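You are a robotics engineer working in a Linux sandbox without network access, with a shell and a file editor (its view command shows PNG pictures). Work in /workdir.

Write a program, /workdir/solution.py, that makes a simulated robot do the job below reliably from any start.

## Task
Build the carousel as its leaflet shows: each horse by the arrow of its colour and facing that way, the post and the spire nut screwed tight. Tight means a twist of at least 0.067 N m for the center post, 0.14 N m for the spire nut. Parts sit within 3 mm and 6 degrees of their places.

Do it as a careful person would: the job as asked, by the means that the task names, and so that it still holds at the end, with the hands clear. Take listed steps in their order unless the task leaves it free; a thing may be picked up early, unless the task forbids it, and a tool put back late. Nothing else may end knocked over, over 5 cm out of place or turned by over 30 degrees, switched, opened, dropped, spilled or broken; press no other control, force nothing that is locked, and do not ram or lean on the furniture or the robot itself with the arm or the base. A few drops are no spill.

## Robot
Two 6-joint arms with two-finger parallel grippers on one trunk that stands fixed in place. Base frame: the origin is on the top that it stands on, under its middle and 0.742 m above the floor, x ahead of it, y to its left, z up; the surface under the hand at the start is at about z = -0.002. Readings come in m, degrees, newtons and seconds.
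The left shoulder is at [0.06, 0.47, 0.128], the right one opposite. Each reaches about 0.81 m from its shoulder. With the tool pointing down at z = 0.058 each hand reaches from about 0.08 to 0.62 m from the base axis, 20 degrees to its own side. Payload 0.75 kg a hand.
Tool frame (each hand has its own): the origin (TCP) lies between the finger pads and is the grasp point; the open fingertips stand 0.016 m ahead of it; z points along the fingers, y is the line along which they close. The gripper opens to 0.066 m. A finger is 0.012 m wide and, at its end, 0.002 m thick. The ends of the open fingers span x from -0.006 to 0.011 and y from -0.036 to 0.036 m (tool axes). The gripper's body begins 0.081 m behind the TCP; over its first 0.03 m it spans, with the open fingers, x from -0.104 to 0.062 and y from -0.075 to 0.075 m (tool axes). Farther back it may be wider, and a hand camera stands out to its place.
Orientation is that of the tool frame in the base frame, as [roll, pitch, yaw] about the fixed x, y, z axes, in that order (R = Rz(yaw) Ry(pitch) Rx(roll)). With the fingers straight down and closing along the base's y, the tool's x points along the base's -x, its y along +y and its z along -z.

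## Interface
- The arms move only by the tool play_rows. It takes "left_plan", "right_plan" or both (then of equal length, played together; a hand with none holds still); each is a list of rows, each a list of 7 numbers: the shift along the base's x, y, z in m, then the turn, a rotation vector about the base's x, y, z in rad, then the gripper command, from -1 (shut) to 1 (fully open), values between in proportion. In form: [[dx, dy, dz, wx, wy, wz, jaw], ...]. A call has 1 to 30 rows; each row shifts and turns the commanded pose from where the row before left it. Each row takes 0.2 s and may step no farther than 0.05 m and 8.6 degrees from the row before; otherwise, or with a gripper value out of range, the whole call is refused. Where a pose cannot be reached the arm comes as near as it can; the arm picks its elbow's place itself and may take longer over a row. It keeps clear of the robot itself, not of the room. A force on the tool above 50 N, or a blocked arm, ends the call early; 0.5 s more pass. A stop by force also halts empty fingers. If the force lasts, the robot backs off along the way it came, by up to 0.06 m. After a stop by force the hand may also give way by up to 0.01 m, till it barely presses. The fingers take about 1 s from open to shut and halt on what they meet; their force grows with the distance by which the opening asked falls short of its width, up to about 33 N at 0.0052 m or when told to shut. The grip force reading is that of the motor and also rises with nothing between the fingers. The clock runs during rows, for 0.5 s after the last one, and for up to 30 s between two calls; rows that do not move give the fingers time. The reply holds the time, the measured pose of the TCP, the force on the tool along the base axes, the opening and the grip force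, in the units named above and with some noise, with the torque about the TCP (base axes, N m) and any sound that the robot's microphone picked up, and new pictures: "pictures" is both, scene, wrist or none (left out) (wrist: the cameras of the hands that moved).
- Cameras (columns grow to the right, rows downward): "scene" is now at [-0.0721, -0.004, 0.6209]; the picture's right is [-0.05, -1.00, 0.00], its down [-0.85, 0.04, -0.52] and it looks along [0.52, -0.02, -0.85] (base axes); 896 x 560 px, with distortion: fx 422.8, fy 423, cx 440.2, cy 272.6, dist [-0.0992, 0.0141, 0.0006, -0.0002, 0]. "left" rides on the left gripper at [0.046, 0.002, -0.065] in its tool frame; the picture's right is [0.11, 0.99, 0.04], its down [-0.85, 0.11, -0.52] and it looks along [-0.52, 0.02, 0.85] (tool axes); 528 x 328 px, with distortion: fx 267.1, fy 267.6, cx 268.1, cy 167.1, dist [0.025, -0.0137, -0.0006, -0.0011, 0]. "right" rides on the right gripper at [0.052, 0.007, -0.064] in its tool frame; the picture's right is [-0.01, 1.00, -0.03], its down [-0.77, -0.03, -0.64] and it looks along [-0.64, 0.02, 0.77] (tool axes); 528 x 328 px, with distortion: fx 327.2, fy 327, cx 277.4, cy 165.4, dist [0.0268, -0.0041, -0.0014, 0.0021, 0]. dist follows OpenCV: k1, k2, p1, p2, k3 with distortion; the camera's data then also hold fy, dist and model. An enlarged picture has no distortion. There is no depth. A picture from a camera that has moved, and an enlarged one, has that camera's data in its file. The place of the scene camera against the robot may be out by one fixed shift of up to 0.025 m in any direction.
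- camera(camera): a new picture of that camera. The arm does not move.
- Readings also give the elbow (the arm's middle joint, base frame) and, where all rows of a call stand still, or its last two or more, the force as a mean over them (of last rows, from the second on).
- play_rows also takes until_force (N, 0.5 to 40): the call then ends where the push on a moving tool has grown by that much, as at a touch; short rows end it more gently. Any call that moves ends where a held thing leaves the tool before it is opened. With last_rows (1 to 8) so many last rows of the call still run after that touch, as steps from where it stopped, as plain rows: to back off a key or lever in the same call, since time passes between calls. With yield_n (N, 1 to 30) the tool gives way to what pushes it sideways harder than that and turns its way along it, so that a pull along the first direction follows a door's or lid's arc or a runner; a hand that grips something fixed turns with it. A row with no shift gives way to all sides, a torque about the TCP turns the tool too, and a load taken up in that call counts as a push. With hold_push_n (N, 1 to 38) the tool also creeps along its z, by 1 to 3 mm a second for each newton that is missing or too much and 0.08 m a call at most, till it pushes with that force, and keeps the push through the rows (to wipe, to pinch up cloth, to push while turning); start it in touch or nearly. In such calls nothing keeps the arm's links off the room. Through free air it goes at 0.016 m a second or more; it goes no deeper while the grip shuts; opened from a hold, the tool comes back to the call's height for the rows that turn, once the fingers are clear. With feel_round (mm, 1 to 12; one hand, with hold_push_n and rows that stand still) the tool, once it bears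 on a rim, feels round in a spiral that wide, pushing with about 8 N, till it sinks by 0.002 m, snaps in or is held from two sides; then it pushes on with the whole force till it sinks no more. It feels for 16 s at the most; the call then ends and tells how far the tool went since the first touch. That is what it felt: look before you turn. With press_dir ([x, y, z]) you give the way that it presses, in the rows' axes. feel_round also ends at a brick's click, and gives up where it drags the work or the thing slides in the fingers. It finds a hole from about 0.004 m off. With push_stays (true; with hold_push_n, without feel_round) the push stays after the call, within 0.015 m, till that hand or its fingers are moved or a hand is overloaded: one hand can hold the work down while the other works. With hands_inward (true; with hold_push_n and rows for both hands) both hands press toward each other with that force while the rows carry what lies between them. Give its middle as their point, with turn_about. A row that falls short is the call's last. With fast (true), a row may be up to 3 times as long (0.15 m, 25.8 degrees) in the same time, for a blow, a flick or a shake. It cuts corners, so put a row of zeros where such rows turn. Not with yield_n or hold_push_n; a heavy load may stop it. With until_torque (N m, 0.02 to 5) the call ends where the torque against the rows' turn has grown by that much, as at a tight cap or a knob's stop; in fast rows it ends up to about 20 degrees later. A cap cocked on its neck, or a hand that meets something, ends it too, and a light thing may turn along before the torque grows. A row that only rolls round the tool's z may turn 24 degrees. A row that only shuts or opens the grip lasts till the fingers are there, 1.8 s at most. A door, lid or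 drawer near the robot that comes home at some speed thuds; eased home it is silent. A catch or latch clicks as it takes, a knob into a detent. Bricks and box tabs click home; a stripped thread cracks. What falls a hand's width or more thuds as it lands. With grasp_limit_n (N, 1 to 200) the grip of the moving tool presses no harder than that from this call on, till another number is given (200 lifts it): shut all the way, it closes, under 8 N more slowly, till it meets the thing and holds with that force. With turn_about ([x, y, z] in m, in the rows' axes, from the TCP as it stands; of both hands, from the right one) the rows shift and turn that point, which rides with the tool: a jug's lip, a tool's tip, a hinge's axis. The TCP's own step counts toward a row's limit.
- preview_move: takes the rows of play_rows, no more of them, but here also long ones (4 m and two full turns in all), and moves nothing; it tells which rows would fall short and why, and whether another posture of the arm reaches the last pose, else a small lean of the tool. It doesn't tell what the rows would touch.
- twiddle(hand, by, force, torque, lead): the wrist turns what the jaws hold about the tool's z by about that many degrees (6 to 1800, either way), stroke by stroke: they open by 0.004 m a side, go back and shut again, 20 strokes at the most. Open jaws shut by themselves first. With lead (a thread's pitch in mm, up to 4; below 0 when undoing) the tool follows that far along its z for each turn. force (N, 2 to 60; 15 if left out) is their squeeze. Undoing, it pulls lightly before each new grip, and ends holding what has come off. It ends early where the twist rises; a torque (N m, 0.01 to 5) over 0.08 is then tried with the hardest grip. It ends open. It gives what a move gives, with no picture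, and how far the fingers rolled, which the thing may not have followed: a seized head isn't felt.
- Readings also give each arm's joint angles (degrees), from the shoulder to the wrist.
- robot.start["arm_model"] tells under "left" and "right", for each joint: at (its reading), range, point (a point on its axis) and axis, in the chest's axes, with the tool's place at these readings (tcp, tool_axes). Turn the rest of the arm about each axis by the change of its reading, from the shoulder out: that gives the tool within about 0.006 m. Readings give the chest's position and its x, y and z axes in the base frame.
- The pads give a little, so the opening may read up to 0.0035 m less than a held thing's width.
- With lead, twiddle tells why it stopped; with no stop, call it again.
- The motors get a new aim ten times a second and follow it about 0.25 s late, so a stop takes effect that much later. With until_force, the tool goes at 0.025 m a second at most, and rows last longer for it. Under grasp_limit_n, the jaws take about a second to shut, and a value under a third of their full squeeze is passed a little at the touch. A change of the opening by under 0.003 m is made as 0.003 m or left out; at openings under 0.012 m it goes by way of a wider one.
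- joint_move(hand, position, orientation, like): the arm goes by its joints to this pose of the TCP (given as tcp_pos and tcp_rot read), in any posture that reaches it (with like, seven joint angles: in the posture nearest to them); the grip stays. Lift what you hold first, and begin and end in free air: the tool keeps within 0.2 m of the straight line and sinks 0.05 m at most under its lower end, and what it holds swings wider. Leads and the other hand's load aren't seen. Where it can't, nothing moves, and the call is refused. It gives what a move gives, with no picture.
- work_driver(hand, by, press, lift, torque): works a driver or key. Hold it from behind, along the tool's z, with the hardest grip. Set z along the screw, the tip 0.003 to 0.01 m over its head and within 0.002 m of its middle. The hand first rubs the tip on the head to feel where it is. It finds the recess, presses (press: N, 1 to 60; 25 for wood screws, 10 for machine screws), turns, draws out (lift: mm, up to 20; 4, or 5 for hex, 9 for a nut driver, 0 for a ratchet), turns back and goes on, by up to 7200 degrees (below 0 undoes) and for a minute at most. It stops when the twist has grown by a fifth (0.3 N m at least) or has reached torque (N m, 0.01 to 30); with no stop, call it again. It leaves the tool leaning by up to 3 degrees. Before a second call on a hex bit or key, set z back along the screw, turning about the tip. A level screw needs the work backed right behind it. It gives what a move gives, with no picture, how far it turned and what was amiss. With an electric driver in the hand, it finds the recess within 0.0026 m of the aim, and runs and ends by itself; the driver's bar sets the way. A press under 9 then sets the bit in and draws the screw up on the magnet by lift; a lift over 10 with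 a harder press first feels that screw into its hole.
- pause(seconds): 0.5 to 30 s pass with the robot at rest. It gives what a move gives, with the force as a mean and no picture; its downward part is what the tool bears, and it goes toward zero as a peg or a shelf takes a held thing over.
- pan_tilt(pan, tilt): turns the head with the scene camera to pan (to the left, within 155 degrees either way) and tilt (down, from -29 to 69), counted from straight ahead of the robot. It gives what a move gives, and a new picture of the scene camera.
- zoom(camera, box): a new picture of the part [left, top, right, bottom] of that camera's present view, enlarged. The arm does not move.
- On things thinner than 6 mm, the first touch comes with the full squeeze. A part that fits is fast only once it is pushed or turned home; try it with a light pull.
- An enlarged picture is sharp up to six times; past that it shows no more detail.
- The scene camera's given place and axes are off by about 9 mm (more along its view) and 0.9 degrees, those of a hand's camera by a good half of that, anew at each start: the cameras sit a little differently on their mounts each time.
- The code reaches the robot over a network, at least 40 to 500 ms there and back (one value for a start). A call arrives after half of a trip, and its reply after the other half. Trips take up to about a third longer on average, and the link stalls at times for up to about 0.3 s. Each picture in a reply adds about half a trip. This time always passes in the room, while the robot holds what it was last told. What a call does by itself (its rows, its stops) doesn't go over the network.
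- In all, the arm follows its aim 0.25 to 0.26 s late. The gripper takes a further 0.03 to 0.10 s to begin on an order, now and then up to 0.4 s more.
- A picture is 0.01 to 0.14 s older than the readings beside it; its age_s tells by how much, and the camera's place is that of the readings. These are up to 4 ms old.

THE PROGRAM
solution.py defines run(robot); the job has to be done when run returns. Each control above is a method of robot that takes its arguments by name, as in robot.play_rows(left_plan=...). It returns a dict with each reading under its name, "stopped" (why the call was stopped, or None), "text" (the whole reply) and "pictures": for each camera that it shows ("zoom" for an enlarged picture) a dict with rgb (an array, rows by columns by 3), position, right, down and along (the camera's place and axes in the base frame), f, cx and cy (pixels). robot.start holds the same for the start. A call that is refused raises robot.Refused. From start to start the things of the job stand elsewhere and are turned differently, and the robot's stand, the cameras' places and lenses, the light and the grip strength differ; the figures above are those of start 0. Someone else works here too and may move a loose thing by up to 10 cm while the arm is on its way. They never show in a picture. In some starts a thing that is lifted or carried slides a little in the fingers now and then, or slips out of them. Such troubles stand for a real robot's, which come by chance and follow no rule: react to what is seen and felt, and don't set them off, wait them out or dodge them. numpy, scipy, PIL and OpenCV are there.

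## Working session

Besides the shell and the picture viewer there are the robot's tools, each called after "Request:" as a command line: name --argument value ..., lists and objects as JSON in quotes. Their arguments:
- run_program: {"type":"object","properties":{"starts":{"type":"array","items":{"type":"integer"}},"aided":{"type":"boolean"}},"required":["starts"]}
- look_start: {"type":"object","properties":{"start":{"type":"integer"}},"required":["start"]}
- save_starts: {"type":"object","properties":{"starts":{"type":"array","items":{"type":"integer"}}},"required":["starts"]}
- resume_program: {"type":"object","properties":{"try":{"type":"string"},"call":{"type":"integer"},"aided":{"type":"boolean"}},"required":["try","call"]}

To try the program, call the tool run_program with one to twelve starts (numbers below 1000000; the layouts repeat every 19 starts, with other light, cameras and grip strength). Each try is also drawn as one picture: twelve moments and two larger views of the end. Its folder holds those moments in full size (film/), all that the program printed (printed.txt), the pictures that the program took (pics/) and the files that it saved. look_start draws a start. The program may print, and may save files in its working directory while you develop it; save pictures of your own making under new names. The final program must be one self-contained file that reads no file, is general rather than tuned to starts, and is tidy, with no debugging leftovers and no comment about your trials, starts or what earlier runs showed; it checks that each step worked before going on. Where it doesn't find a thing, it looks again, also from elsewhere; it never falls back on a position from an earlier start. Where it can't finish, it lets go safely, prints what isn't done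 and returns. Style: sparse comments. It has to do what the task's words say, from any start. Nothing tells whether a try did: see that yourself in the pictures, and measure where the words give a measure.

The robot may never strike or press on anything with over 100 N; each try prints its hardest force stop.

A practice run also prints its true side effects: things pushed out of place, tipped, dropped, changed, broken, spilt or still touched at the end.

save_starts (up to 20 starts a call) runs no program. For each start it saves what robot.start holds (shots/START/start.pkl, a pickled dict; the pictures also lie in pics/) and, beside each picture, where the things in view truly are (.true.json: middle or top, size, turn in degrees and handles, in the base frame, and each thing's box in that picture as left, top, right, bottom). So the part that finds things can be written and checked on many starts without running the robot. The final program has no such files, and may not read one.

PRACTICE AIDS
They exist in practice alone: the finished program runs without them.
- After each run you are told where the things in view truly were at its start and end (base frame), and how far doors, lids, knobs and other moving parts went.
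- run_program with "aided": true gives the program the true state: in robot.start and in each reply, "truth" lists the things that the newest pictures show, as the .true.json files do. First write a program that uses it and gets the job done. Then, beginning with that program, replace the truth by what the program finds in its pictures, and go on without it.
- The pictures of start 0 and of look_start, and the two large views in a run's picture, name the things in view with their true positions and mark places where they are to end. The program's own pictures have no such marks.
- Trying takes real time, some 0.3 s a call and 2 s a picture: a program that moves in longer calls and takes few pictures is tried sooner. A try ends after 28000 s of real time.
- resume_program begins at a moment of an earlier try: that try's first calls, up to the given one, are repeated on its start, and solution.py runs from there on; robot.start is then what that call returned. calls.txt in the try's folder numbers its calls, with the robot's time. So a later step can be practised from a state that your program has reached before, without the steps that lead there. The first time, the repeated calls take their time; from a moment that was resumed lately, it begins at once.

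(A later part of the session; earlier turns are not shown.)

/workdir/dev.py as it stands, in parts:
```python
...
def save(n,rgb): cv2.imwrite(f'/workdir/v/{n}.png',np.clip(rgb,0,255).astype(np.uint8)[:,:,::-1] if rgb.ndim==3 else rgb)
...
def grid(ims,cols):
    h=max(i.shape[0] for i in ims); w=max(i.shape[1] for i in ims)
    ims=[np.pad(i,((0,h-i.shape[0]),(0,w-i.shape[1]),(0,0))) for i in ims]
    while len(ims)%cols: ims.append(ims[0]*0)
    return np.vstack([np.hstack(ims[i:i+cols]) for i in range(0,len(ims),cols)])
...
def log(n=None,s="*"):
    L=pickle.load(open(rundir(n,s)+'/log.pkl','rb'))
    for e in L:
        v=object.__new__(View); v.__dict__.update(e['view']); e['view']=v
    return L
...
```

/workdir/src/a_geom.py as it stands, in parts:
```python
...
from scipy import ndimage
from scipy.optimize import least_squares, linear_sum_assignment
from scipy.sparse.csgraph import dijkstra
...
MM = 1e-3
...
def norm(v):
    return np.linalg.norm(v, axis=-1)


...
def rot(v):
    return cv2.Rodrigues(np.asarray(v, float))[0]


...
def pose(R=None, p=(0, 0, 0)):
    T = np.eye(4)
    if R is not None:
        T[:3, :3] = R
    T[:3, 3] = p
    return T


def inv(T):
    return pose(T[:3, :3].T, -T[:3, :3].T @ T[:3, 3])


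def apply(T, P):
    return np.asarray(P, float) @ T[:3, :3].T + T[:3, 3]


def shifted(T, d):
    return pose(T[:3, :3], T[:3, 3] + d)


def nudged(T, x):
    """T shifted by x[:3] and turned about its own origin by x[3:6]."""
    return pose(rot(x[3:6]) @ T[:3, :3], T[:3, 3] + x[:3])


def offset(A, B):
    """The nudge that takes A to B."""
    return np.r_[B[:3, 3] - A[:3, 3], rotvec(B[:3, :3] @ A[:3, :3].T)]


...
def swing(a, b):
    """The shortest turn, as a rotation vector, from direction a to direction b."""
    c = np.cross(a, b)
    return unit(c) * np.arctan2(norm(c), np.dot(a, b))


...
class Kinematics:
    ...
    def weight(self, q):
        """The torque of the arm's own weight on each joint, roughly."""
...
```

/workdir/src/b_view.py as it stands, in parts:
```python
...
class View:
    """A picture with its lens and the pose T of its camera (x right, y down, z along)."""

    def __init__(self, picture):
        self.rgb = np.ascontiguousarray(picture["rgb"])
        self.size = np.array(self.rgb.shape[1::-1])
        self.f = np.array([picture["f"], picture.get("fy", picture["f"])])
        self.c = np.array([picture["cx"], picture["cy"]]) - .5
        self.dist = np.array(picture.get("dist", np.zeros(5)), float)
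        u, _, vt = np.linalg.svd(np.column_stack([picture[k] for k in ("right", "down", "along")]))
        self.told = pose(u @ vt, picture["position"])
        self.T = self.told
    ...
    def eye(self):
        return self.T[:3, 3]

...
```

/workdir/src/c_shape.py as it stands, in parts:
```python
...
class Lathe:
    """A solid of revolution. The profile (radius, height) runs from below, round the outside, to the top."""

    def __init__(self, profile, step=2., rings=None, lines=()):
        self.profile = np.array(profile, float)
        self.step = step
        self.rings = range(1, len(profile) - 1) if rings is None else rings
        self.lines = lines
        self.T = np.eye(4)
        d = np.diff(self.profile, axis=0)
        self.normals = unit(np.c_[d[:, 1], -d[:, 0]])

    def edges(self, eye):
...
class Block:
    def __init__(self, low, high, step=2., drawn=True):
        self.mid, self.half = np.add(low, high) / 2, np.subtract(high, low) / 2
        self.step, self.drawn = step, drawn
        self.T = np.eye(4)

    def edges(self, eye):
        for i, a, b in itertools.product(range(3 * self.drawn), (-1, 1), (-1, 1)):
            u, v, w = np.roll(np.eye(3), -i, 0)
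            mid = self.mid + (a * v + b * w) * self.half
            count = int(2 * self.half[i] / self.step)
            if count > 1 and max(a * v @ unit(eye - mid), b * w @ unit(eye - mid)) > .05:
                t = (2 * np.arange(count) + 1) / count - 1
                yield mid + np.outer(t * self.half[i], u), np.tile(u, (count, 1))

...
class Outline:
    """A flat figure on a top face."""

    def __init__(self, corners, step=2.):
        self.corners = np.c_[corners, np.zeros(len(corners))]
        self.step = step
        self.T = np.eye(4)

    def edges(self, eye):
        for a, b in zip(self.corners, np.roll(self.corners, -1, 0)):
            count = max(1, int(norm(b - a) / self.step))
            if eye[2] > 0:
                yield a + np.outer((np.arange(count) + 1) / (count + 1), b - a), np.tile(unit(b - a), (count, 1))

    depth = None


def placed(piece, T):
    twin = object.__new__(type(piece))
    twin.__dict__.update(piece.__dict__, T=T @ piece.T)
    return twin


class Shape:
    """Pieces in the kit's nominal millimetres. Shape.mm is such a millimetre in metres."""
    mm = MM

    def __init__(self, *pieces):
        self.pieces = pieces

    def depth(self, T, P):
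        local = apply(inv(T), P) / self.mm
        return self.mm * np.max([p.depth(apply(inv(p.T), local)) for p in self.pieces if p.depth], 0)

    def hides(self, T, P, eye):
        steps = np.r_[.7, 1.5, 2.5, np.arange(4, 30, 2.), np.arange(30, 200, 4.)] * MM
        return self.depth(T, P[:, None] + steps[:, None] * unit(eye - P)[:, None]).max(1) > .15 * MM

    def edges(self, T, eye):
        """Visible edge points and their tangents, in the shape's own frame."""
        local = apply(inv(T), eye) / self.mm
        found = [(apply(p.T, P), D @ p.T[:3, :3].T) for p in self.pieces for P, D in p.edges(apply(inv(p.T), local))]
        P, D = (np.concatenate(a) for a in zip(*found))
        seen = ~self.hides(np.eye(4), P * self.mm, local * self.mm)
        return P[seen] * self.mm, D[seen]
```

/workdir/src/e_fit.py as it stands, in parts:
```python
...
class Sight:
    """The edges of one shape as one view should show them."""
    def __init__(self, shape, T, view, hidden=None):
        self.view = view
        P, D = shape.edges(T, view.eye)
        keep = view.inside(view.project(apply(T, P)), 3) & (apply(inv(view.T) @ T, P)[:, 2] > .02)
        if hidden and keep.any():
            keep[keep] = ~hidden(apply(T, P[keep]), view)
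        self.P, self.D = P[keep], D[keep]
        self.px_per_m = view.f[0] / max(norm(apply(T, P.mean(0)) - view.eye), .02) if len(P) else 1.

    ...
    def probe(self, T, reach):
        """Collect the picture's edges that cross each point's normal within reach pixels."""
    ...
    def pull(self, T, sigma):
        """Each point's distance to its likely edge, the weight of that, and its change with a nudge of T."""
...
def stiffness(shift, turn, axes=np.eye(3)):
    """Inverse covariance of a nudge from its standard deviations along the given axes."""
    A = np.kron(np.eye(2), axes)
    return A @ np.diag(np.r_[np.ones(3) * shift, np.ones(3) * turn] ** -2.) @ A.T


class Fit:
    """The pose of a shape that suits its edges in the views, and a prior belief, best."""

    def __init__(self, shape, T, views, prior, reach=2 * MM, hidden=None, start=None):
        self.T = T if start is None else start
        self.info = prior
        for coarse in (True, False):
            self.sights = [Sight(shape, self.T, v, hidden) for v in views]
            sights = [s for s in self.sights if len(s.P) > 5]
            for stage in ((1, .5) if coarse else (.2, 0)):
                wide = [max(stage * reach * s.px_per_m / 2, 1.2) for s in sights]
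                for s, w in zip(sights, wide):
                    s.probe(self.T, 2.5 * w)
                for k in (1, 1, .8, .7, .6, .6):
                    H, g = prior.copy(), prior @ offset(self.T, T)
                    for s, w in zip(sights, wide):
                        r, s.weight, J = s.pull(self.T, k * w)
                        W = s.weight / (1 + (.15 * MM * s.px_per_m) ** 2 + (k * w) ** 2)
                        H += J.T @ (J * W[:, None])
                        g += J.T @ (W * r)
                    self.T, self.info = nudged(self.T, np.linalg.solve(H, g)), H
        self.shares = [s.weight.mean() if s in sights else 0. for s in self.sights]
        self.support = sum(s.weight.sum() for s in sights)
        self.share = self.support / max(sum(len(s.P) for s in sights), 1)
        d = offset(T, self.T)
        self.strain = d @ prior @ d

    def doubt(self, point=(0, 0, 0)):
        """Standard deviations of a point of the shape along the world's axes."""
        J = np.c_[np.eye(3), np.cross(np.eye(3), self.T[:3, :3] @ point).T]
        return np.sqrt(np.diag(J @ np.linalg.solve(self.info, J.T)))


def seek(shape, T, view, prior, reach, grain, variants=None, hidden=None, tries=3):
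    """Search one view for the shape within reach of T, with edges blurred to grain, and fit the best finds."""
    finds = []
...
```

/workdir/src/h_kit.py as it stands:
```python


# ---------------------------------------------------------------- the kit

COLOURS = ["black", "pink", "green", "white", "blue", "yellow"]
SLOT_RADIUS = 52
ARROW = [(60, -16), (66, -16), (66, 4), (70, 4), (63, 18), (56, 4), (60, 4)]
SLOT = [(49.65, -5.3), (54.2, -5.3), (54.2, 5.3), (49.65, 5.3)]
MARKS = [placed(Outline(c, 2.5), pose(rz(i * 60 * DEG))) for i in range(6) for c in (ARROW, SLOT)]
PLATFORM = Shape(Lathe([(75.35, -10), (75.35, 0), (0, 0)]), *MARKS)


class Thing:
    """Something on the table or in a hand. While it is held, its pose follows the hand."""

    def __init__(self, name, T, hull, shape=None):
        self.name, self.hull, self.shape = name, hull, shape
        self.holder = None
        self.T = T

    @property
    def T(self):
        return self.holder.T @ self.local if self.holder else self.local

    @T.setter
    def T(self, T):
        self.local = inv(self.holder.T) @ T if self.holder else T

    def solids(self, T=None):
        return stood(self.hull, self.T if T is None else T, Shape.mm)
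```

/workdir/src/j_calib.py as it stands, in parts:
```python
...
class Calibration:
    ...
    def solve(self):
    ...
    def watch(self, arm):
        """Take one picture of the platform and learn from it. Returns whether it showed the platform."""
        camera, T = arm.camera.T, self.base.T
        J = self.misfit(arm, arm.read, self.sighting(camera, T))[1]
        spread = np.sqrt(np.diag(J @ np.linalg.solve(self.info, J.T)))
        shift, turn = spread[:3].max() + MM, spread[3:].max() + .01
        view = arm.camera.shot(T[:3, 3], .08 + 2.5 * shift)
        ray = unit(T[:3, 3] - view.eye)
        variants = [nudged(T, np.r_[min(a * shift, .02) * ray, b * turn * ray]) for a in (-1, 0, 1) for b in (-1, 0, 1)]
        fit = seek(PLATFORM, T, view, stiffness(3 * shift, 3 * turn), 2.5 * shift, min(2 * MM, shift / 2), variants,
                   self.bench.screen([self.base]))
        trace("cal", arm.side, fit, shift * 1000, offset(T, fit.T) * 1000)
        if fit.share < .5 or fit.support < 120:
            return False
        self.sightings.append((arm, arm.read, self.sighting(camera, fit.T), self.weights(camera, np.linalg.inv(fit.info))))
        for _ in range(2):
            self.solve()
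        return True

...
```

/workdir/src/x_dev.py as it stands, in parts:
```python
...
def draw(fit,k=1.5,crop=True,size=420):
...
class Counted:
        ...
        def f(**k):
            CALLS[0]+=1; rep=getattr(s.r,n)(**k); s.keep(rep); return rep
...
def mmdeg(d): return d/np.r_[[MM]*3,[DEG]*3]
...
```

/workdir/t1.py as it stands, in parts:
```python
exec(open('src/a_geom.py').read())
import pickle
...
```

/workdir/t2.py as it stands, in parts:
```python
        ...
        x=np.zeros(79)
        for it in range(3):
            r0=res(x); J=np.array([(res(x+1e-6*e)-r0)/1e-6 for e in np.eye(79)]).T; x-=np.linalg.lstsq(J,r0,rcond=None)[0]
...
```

View /workdir/v/a.png

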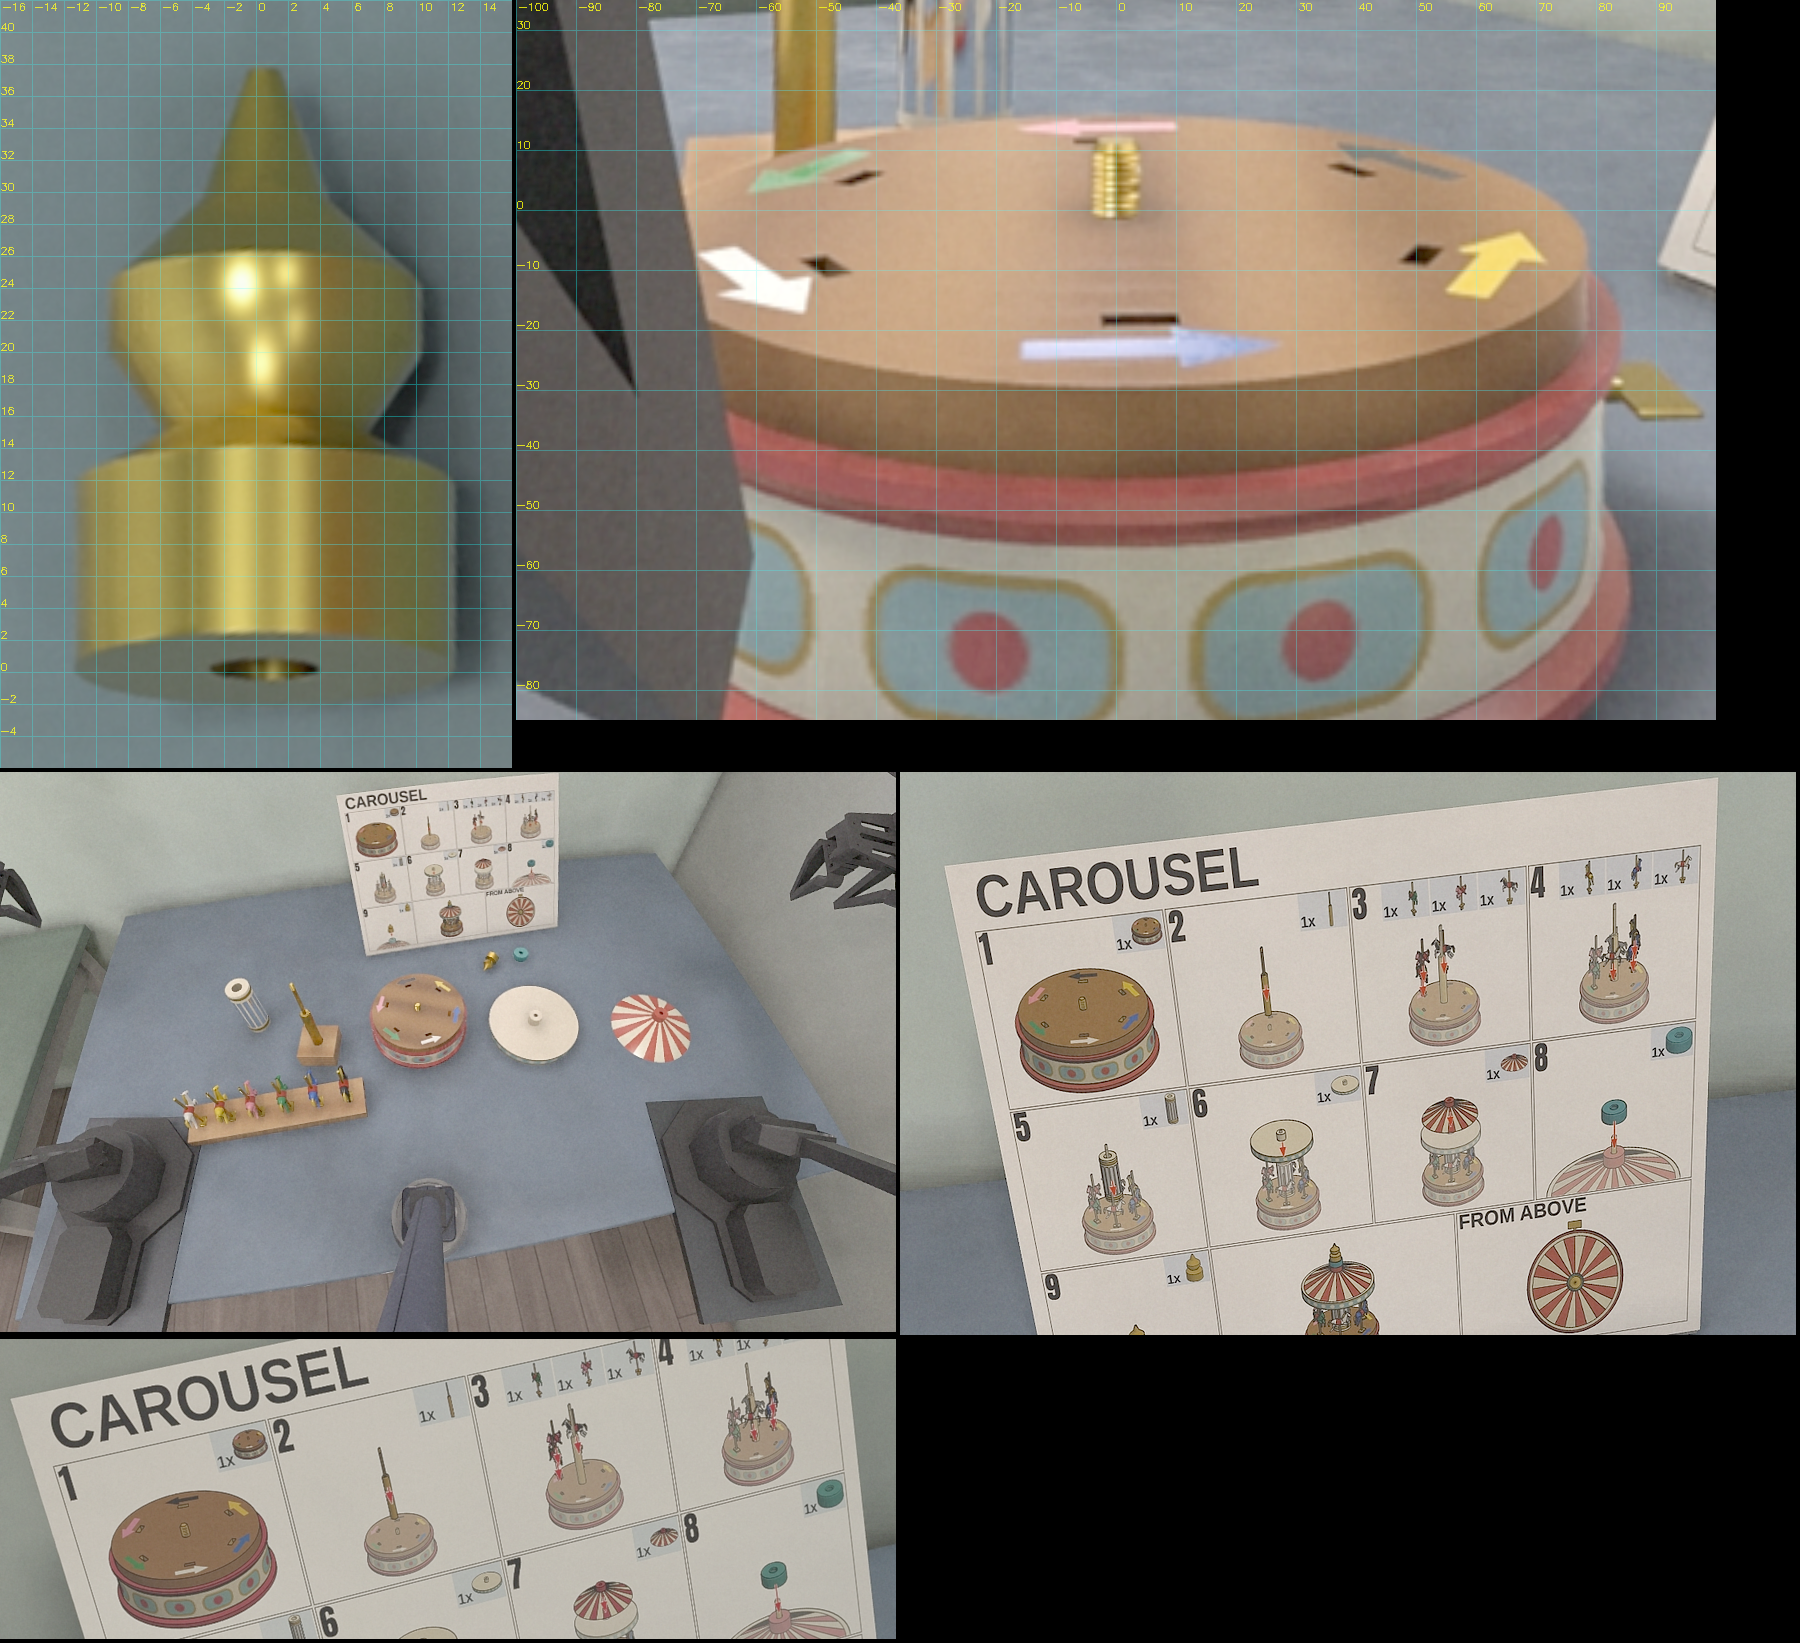

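```bash
cd /workdir && python3 - <<'E'
s=open('src/c_shape.py').read()
s=s.replace('''    def __init__(self, profile, step=2., rings=None, lines=()):
        self.profile = np.array(profile, float)
        self.step = step
''','''    def __init__(self, profile, step=2., rings=None, lines=(), rough=.15):
        self.profile = np.array(profile, float)
        self.step, self.rough = step, rough
''')
s=s.replace('''    def __init__(self, low, high, step=2., drawn=True):''','''    def __init__(self, low, high, step=2., rough=.2):''').replace("self.step, self.drawn = step, drawn","self.step, self.rough = step, rough").replace("range(3 * self.drawn)","range(3)")
s=s.replace('''    """A flat figure on a top face."""
''','''    """A flat figure on a top face."""
    depth = None
    rough = .15
''').replace('''

    depth = None


def placed''','''


def placed''')
s=s.replace('''    """Pieces in the kit's nominal millimetres. Shape.mm is such a millimetre in metres."""''','''    """Pieces in the kit's nominal millimetres, each true to its 'rough'. Shape.mm is such a millimetre in metres."""''')
a=s.index('        """Visible edge points and')
s=s[:a]+'''        """Visible edge points, their tangents and their roughness, in the shape's own frame."""
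        local = apply(inv(T), eye) / self.mm
        found = [(apply(p.T, P), D @ p.T[:3, :3].T, np.full(len(P), p.rough))
                 for p in self.pieces for P, D in p.edges(apply(inv(p.T), local))]
        P, D, rough = (np.concatenate(a) for a in zip(*found))
        seen = ~self.hides(np.eye(4), P * self.mm, local * self.mm)
        return P[seen] * self.mm, D[seen], rough[seen] * self.mm
'''
s=s.replace('''class Shape:''','''def limb(a, b, radii, y=0, rings=(), rough=.6):
    """A round piece from a to b, both given as (x, z)."""
    a, b = np.array([a[0], y, a[1]]), np.array([b[0], y, b[1]])
    profile = [(0, 0), *zip(radii, np.linspace(0, norm(b - a), len(radii))), (0, norm(b - a))]
    return placed(Lathe(profile, 2., rings, rough=rough), pose(rot(swing(Z, b - a)), a))


class Shape:''')
open('src/c_shape.py','w').write(s)

s=open('src/e_fit.py').read()
s=s.replace('''        P, D = shape.edges(T, view.eye)''','''        P, D, rough = shape.edges(T, view.eye)''').replace("self.P, self.D = P[keep], D[keep]","self.P, self.D, self.rough = P[keep], D[keep], rough[keep]")
a=s.index("class Fit:"); b=s.index("    def doubt(self")
s=s[:a]+'''class Fit:
    """The pose of a shape that suits its edges in the views, and a prior belief, best.

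    Each view may be out of place by about its slack; shifts tells by how much the shape seems moved in it."""

    def __init__(self, shape, T, views, prior, reach=2 * MM, hidden=None, start=None):
        self.T = T if start is None else start
        self.shifts = np.zeros((len(views), 3))
        belief = block_diag(prior, *[np.eye(3) / v.slack ** 2 for v in views])
        for stages in ((1, .5), (.2, 0)):
            self.sights = [Sight(shape, shifted(self.T, d), v, hidden) for v, d in zip(views, self.shifts)]
            used = [(i, s) for i, s in enumerate(self.sights) if len(s.P) > 5]
            for stage in stages:
                for i, s in used:
                    s.wide = np.maximum(np.maximum(stage * reach / 2, s.rough) * s.px_per_m, 1.2)
                    s.probe(shifted(self.T, self.shifts[i]), 2.5 * s.wide.max())
                for k in (1, 1, .8, .7, .7):
                    H, g = belief.copy(), belief @ np.r_[offset(self.T, T), -self.shifts.ravel()]
                    for i, s in used:
                        r, s.weight, J = s.pull(shifted(self.T, self.shifts[i]), k * s.wide[:, None])
                        J, columns = np.c_[J, J[:, :3]], np.r_[0:6, 6 + 3 * i:9 + 3 * i]
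                        W = s.weight / (1 + (s.rough * s.px_per_m) ** 2 + (k * s.wide) ** 2)
                        H[np.ix_(columns, columns)] += J.T @ (J * W[:, None])
                        g[columns] += J.T @ (W * r)
                    step = np.linalg.solve(H, g)
                    self.T, self.shifts = nudged(self.T, step), self.shifts + step[6:].reshape(-1, 3)
        self.spread = np.linalg.inv(H)[:6, :6]
        self.supports = np.array([s.weight.sum() if len(s.P) > 5 else 0. for s in self.sights])
        self.shares = self.supports / [max(len(s.P), 1) for s in self.sights]
        self.support = self.supports.sum()
        self.share = self.support / max(sum(len(s.P) for s in self.sights), 1)
        d = offset(T, self.T)
        self.strain = d @ prior @ d

'''+s[b:]
s=s.replace("J @ np.linalg.solve(self.info, J.T)","J @ self.spread @ J.T")
open('src/e_fit.py','w').write(s)
s=open('src/j_calib.py').read(); s=s.replace("np.linalg.inv(fit.info)","fit.spread"); open('src/j_calib.py','w').write(s)
s=open('src/b_view.py').read(); s=s.replace('''z along)."""
''','''z along)."""
    slack = .05 * MM
'''); open('src/b_view.py','w').write(s)
s=open('src/a_geom.py').read(); s=s.replace("from scipy.optimize","from scipy.linalg import block_diag\nfrom scipy.optimize"); open('src/a_geom.py','w').write(s)

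s=open('src/h_kit.py').read()
a=s.index("PLATFORM ="); b=s.index("\n\nclass Thing")
s=s[:a]+'''PLATFORM = Shape(Lathe([(75.35, -11), (75.35, 0), (0, 0)]), *MARKS)
STUD = Shape(Lathe([(0, 0), (3.8, 0), (3.8, 10.6), (3.1, 12), (0, 12)], 1., (1, 3), rough=.25))
POST = Shape(Lathe([(0, 0), (8.1, 0), (8.1, 30), (8.1, 102), (6.3, 104), (3, 104), (3, 161), (2.8, 161.1), (2.8, 171),
                    (2, 172.3), (0, 172.3)], 1.5, (1, 5, 9)))
DRUM = Shape(Lathe([(0, 0), (9, 0), (19.2, 0), (19.2, 103.5), (9, 103.5), (0, 103.5)],
                   lines=[(19.3, z) for z in (5.3, 11.3, 92.2, 98.2)], rough=.2))
DISC = Shape(Lathe([(0, 0), (77, 0), (77, 16), (11.2, 16), (11.2, 34), (3.6, 34), (0, 34)], 1.5, rough=.2))
CANOPY = Shape(Lathe([(0, 0), (72, 0), (12, 31.5), (12, 44), (3.6, 44), (0, 44)], 1.5, rough=.2))
COLLAR = Shape(Lathe([(0, 0), (4.5, 0), (14.3, 0), (14.3, 12.4), (4.5, 12.4), (0, 12.4)], 1.2, rough=.2))
NUT = Shape(Lathe([(0, 0), (3.4, 0), (11.8, 0), (11.8, 12), (6.6, 15), (9.7, 21), (9.3, 24), (3.8, 29), (1, 37.3),
                   (0, 37.3)], 1., (1, 2, 3)))
HORSE = Shape(
    Block((-4.9, -1.9, -10), (4.9, 1.9, 1), 1.), Block((-7.9, -4.9, 0), (7.9, 4.9, 3), 1.),
    Lathe([(0, 3), (2, 3), (2, 39), (2, 52), (2, 86.8), (0, 86.8)], 1.5, ()),
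    limb((-6, 45.4), (4.6, 45.2), (6.8, 6.8), rings=(1, 2), rough=.4),
    limb((-6, 45.5), (-17.7, 46.3), (6.1, 5.2, 3.8, 1.5)), limb((4.6, 45.3), (15.3, 45.5), (6.1, 5.9, 4.8, 1.8)),
    limb((10.5, 48.5), (16.5, 63), (4.3, 2.6)), limb((18.3, 62.3), (24.8, 55.5), (2.6, 1.8)),
    limb((6, 50.7), (15, 65.7), (.5, 1.7, 1.7, .8)), limb((-16, 48.7), (-21, 48.8), (1.3, 1.4)),
    limb((-21.3, 49), (-23.2, 35.5), (1.3, 1.8, .7)),
    *[limb(a, b, radii, y) for y in (-3.8, 3.8) for a, b, radii in (
        ((10, 42.5), (18.5, 39), (2.6, 2)), ((18, 39), (16.4, 28.8), (1.6, 1.1)),
        ((-11.5, 43.5), (-13, 34.5), (2.8, 2)), ((-13, 34.5), (-19 - y / 2, 25), (1.6, 1.1)))])
'''+s[b:]
open('src/h_kit.py','w').write(s)
E
cat > t.py <<'E'
from dev import *
L=log(13); ims=[]
for name,S,z,x in (('horse',HORSE,-37.5,-1.9),('post',POST,-86,0),('drum',DRUM,-52,0),('disc',DISC,-15,0),('striped',CANOPY,-20,0),('collar',COLLAR,-4,0)):
    E=[e for e in L if name in e['tag'] and not any(k in e['tag'] for k in('pre','put','end'))]
    T=E[0]['T']@pose(p=np.array([x,0,z])*E[0]['mm']); Shape.mm=E[0]['mm']; V=[e['view'] for e in E]
    for v in V: v.slack=.5*MM
    t=time.time(); f=Fit(S,T,V,stiffness(.003,.03),6*MM); print(name,time.time()-t,f.shares,mmdeg(offset(T,f.T)),f.shifts.ravel()*1000)
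    ims+=draw(f,size=390)
save('a',grid(ims,5))
E
python3 t.py
```

```text
horse 0.3545517921447754 [0.47 0.65 0.59 0.84 0.73] [-0.39  1.54  0.08  0.52  0.22 -0.43] [ 0.16  0.29  0.1  -0.13 -0.15 -0.04 -0.51 -0.21  0.03  0.35 -0.22  0.06  0.11  0.33 -0.15]
post 0.2056894302368164 [0.68 0.82 0.9  0.83 0.79] [ 0.86 -0.34 -0.04  0.02 -0.26  0.  ] [ 0.56 -0.16 -0.09  0.01  0.08 -0.03 -0.05  0.05 -0.06 -0.08  0.01  0.22 -0.43  0.   -0.04]
drum 0.1882925033569336 [0.75 0.66 0.72 0.78 0.67] [-0.61 -0.02 -0.02 -0.13  0.1  -0.01] [ 0.27 -0.25  0.43 -0.19  0.07 -0.2  -0.23 -0.01 -0.14 -0.03  0.1  -0.07  0.16  0.09 -0.02]
disc 0.10164356231689453 [0.48 0.66 0.63] [ 1.35  0.16  0.12 -0.1   0.13 -0.  ] [-0.48  0.18  0.18  0.3  -0.12 -0.41  0.21 -0.06  0.23]
striped 0.10318446159362793 [0.61 0.63 0.66] [ 1.16 -1.7  -0.16 -0.25  0.15 -0.03] [-0.78  0.03  0.41  0.53  0.   -0.22  0.28 -0.08 -0.19]
collar 0.10231876373291016 [0.64 0.54 0.61] [ 1.68 -0.75 -0.15 -1.47  0.54 -0.14] [-0.24  1.35 -1.25  0.14 -0.44  0.65  0.15 -0.93  0.59]
```

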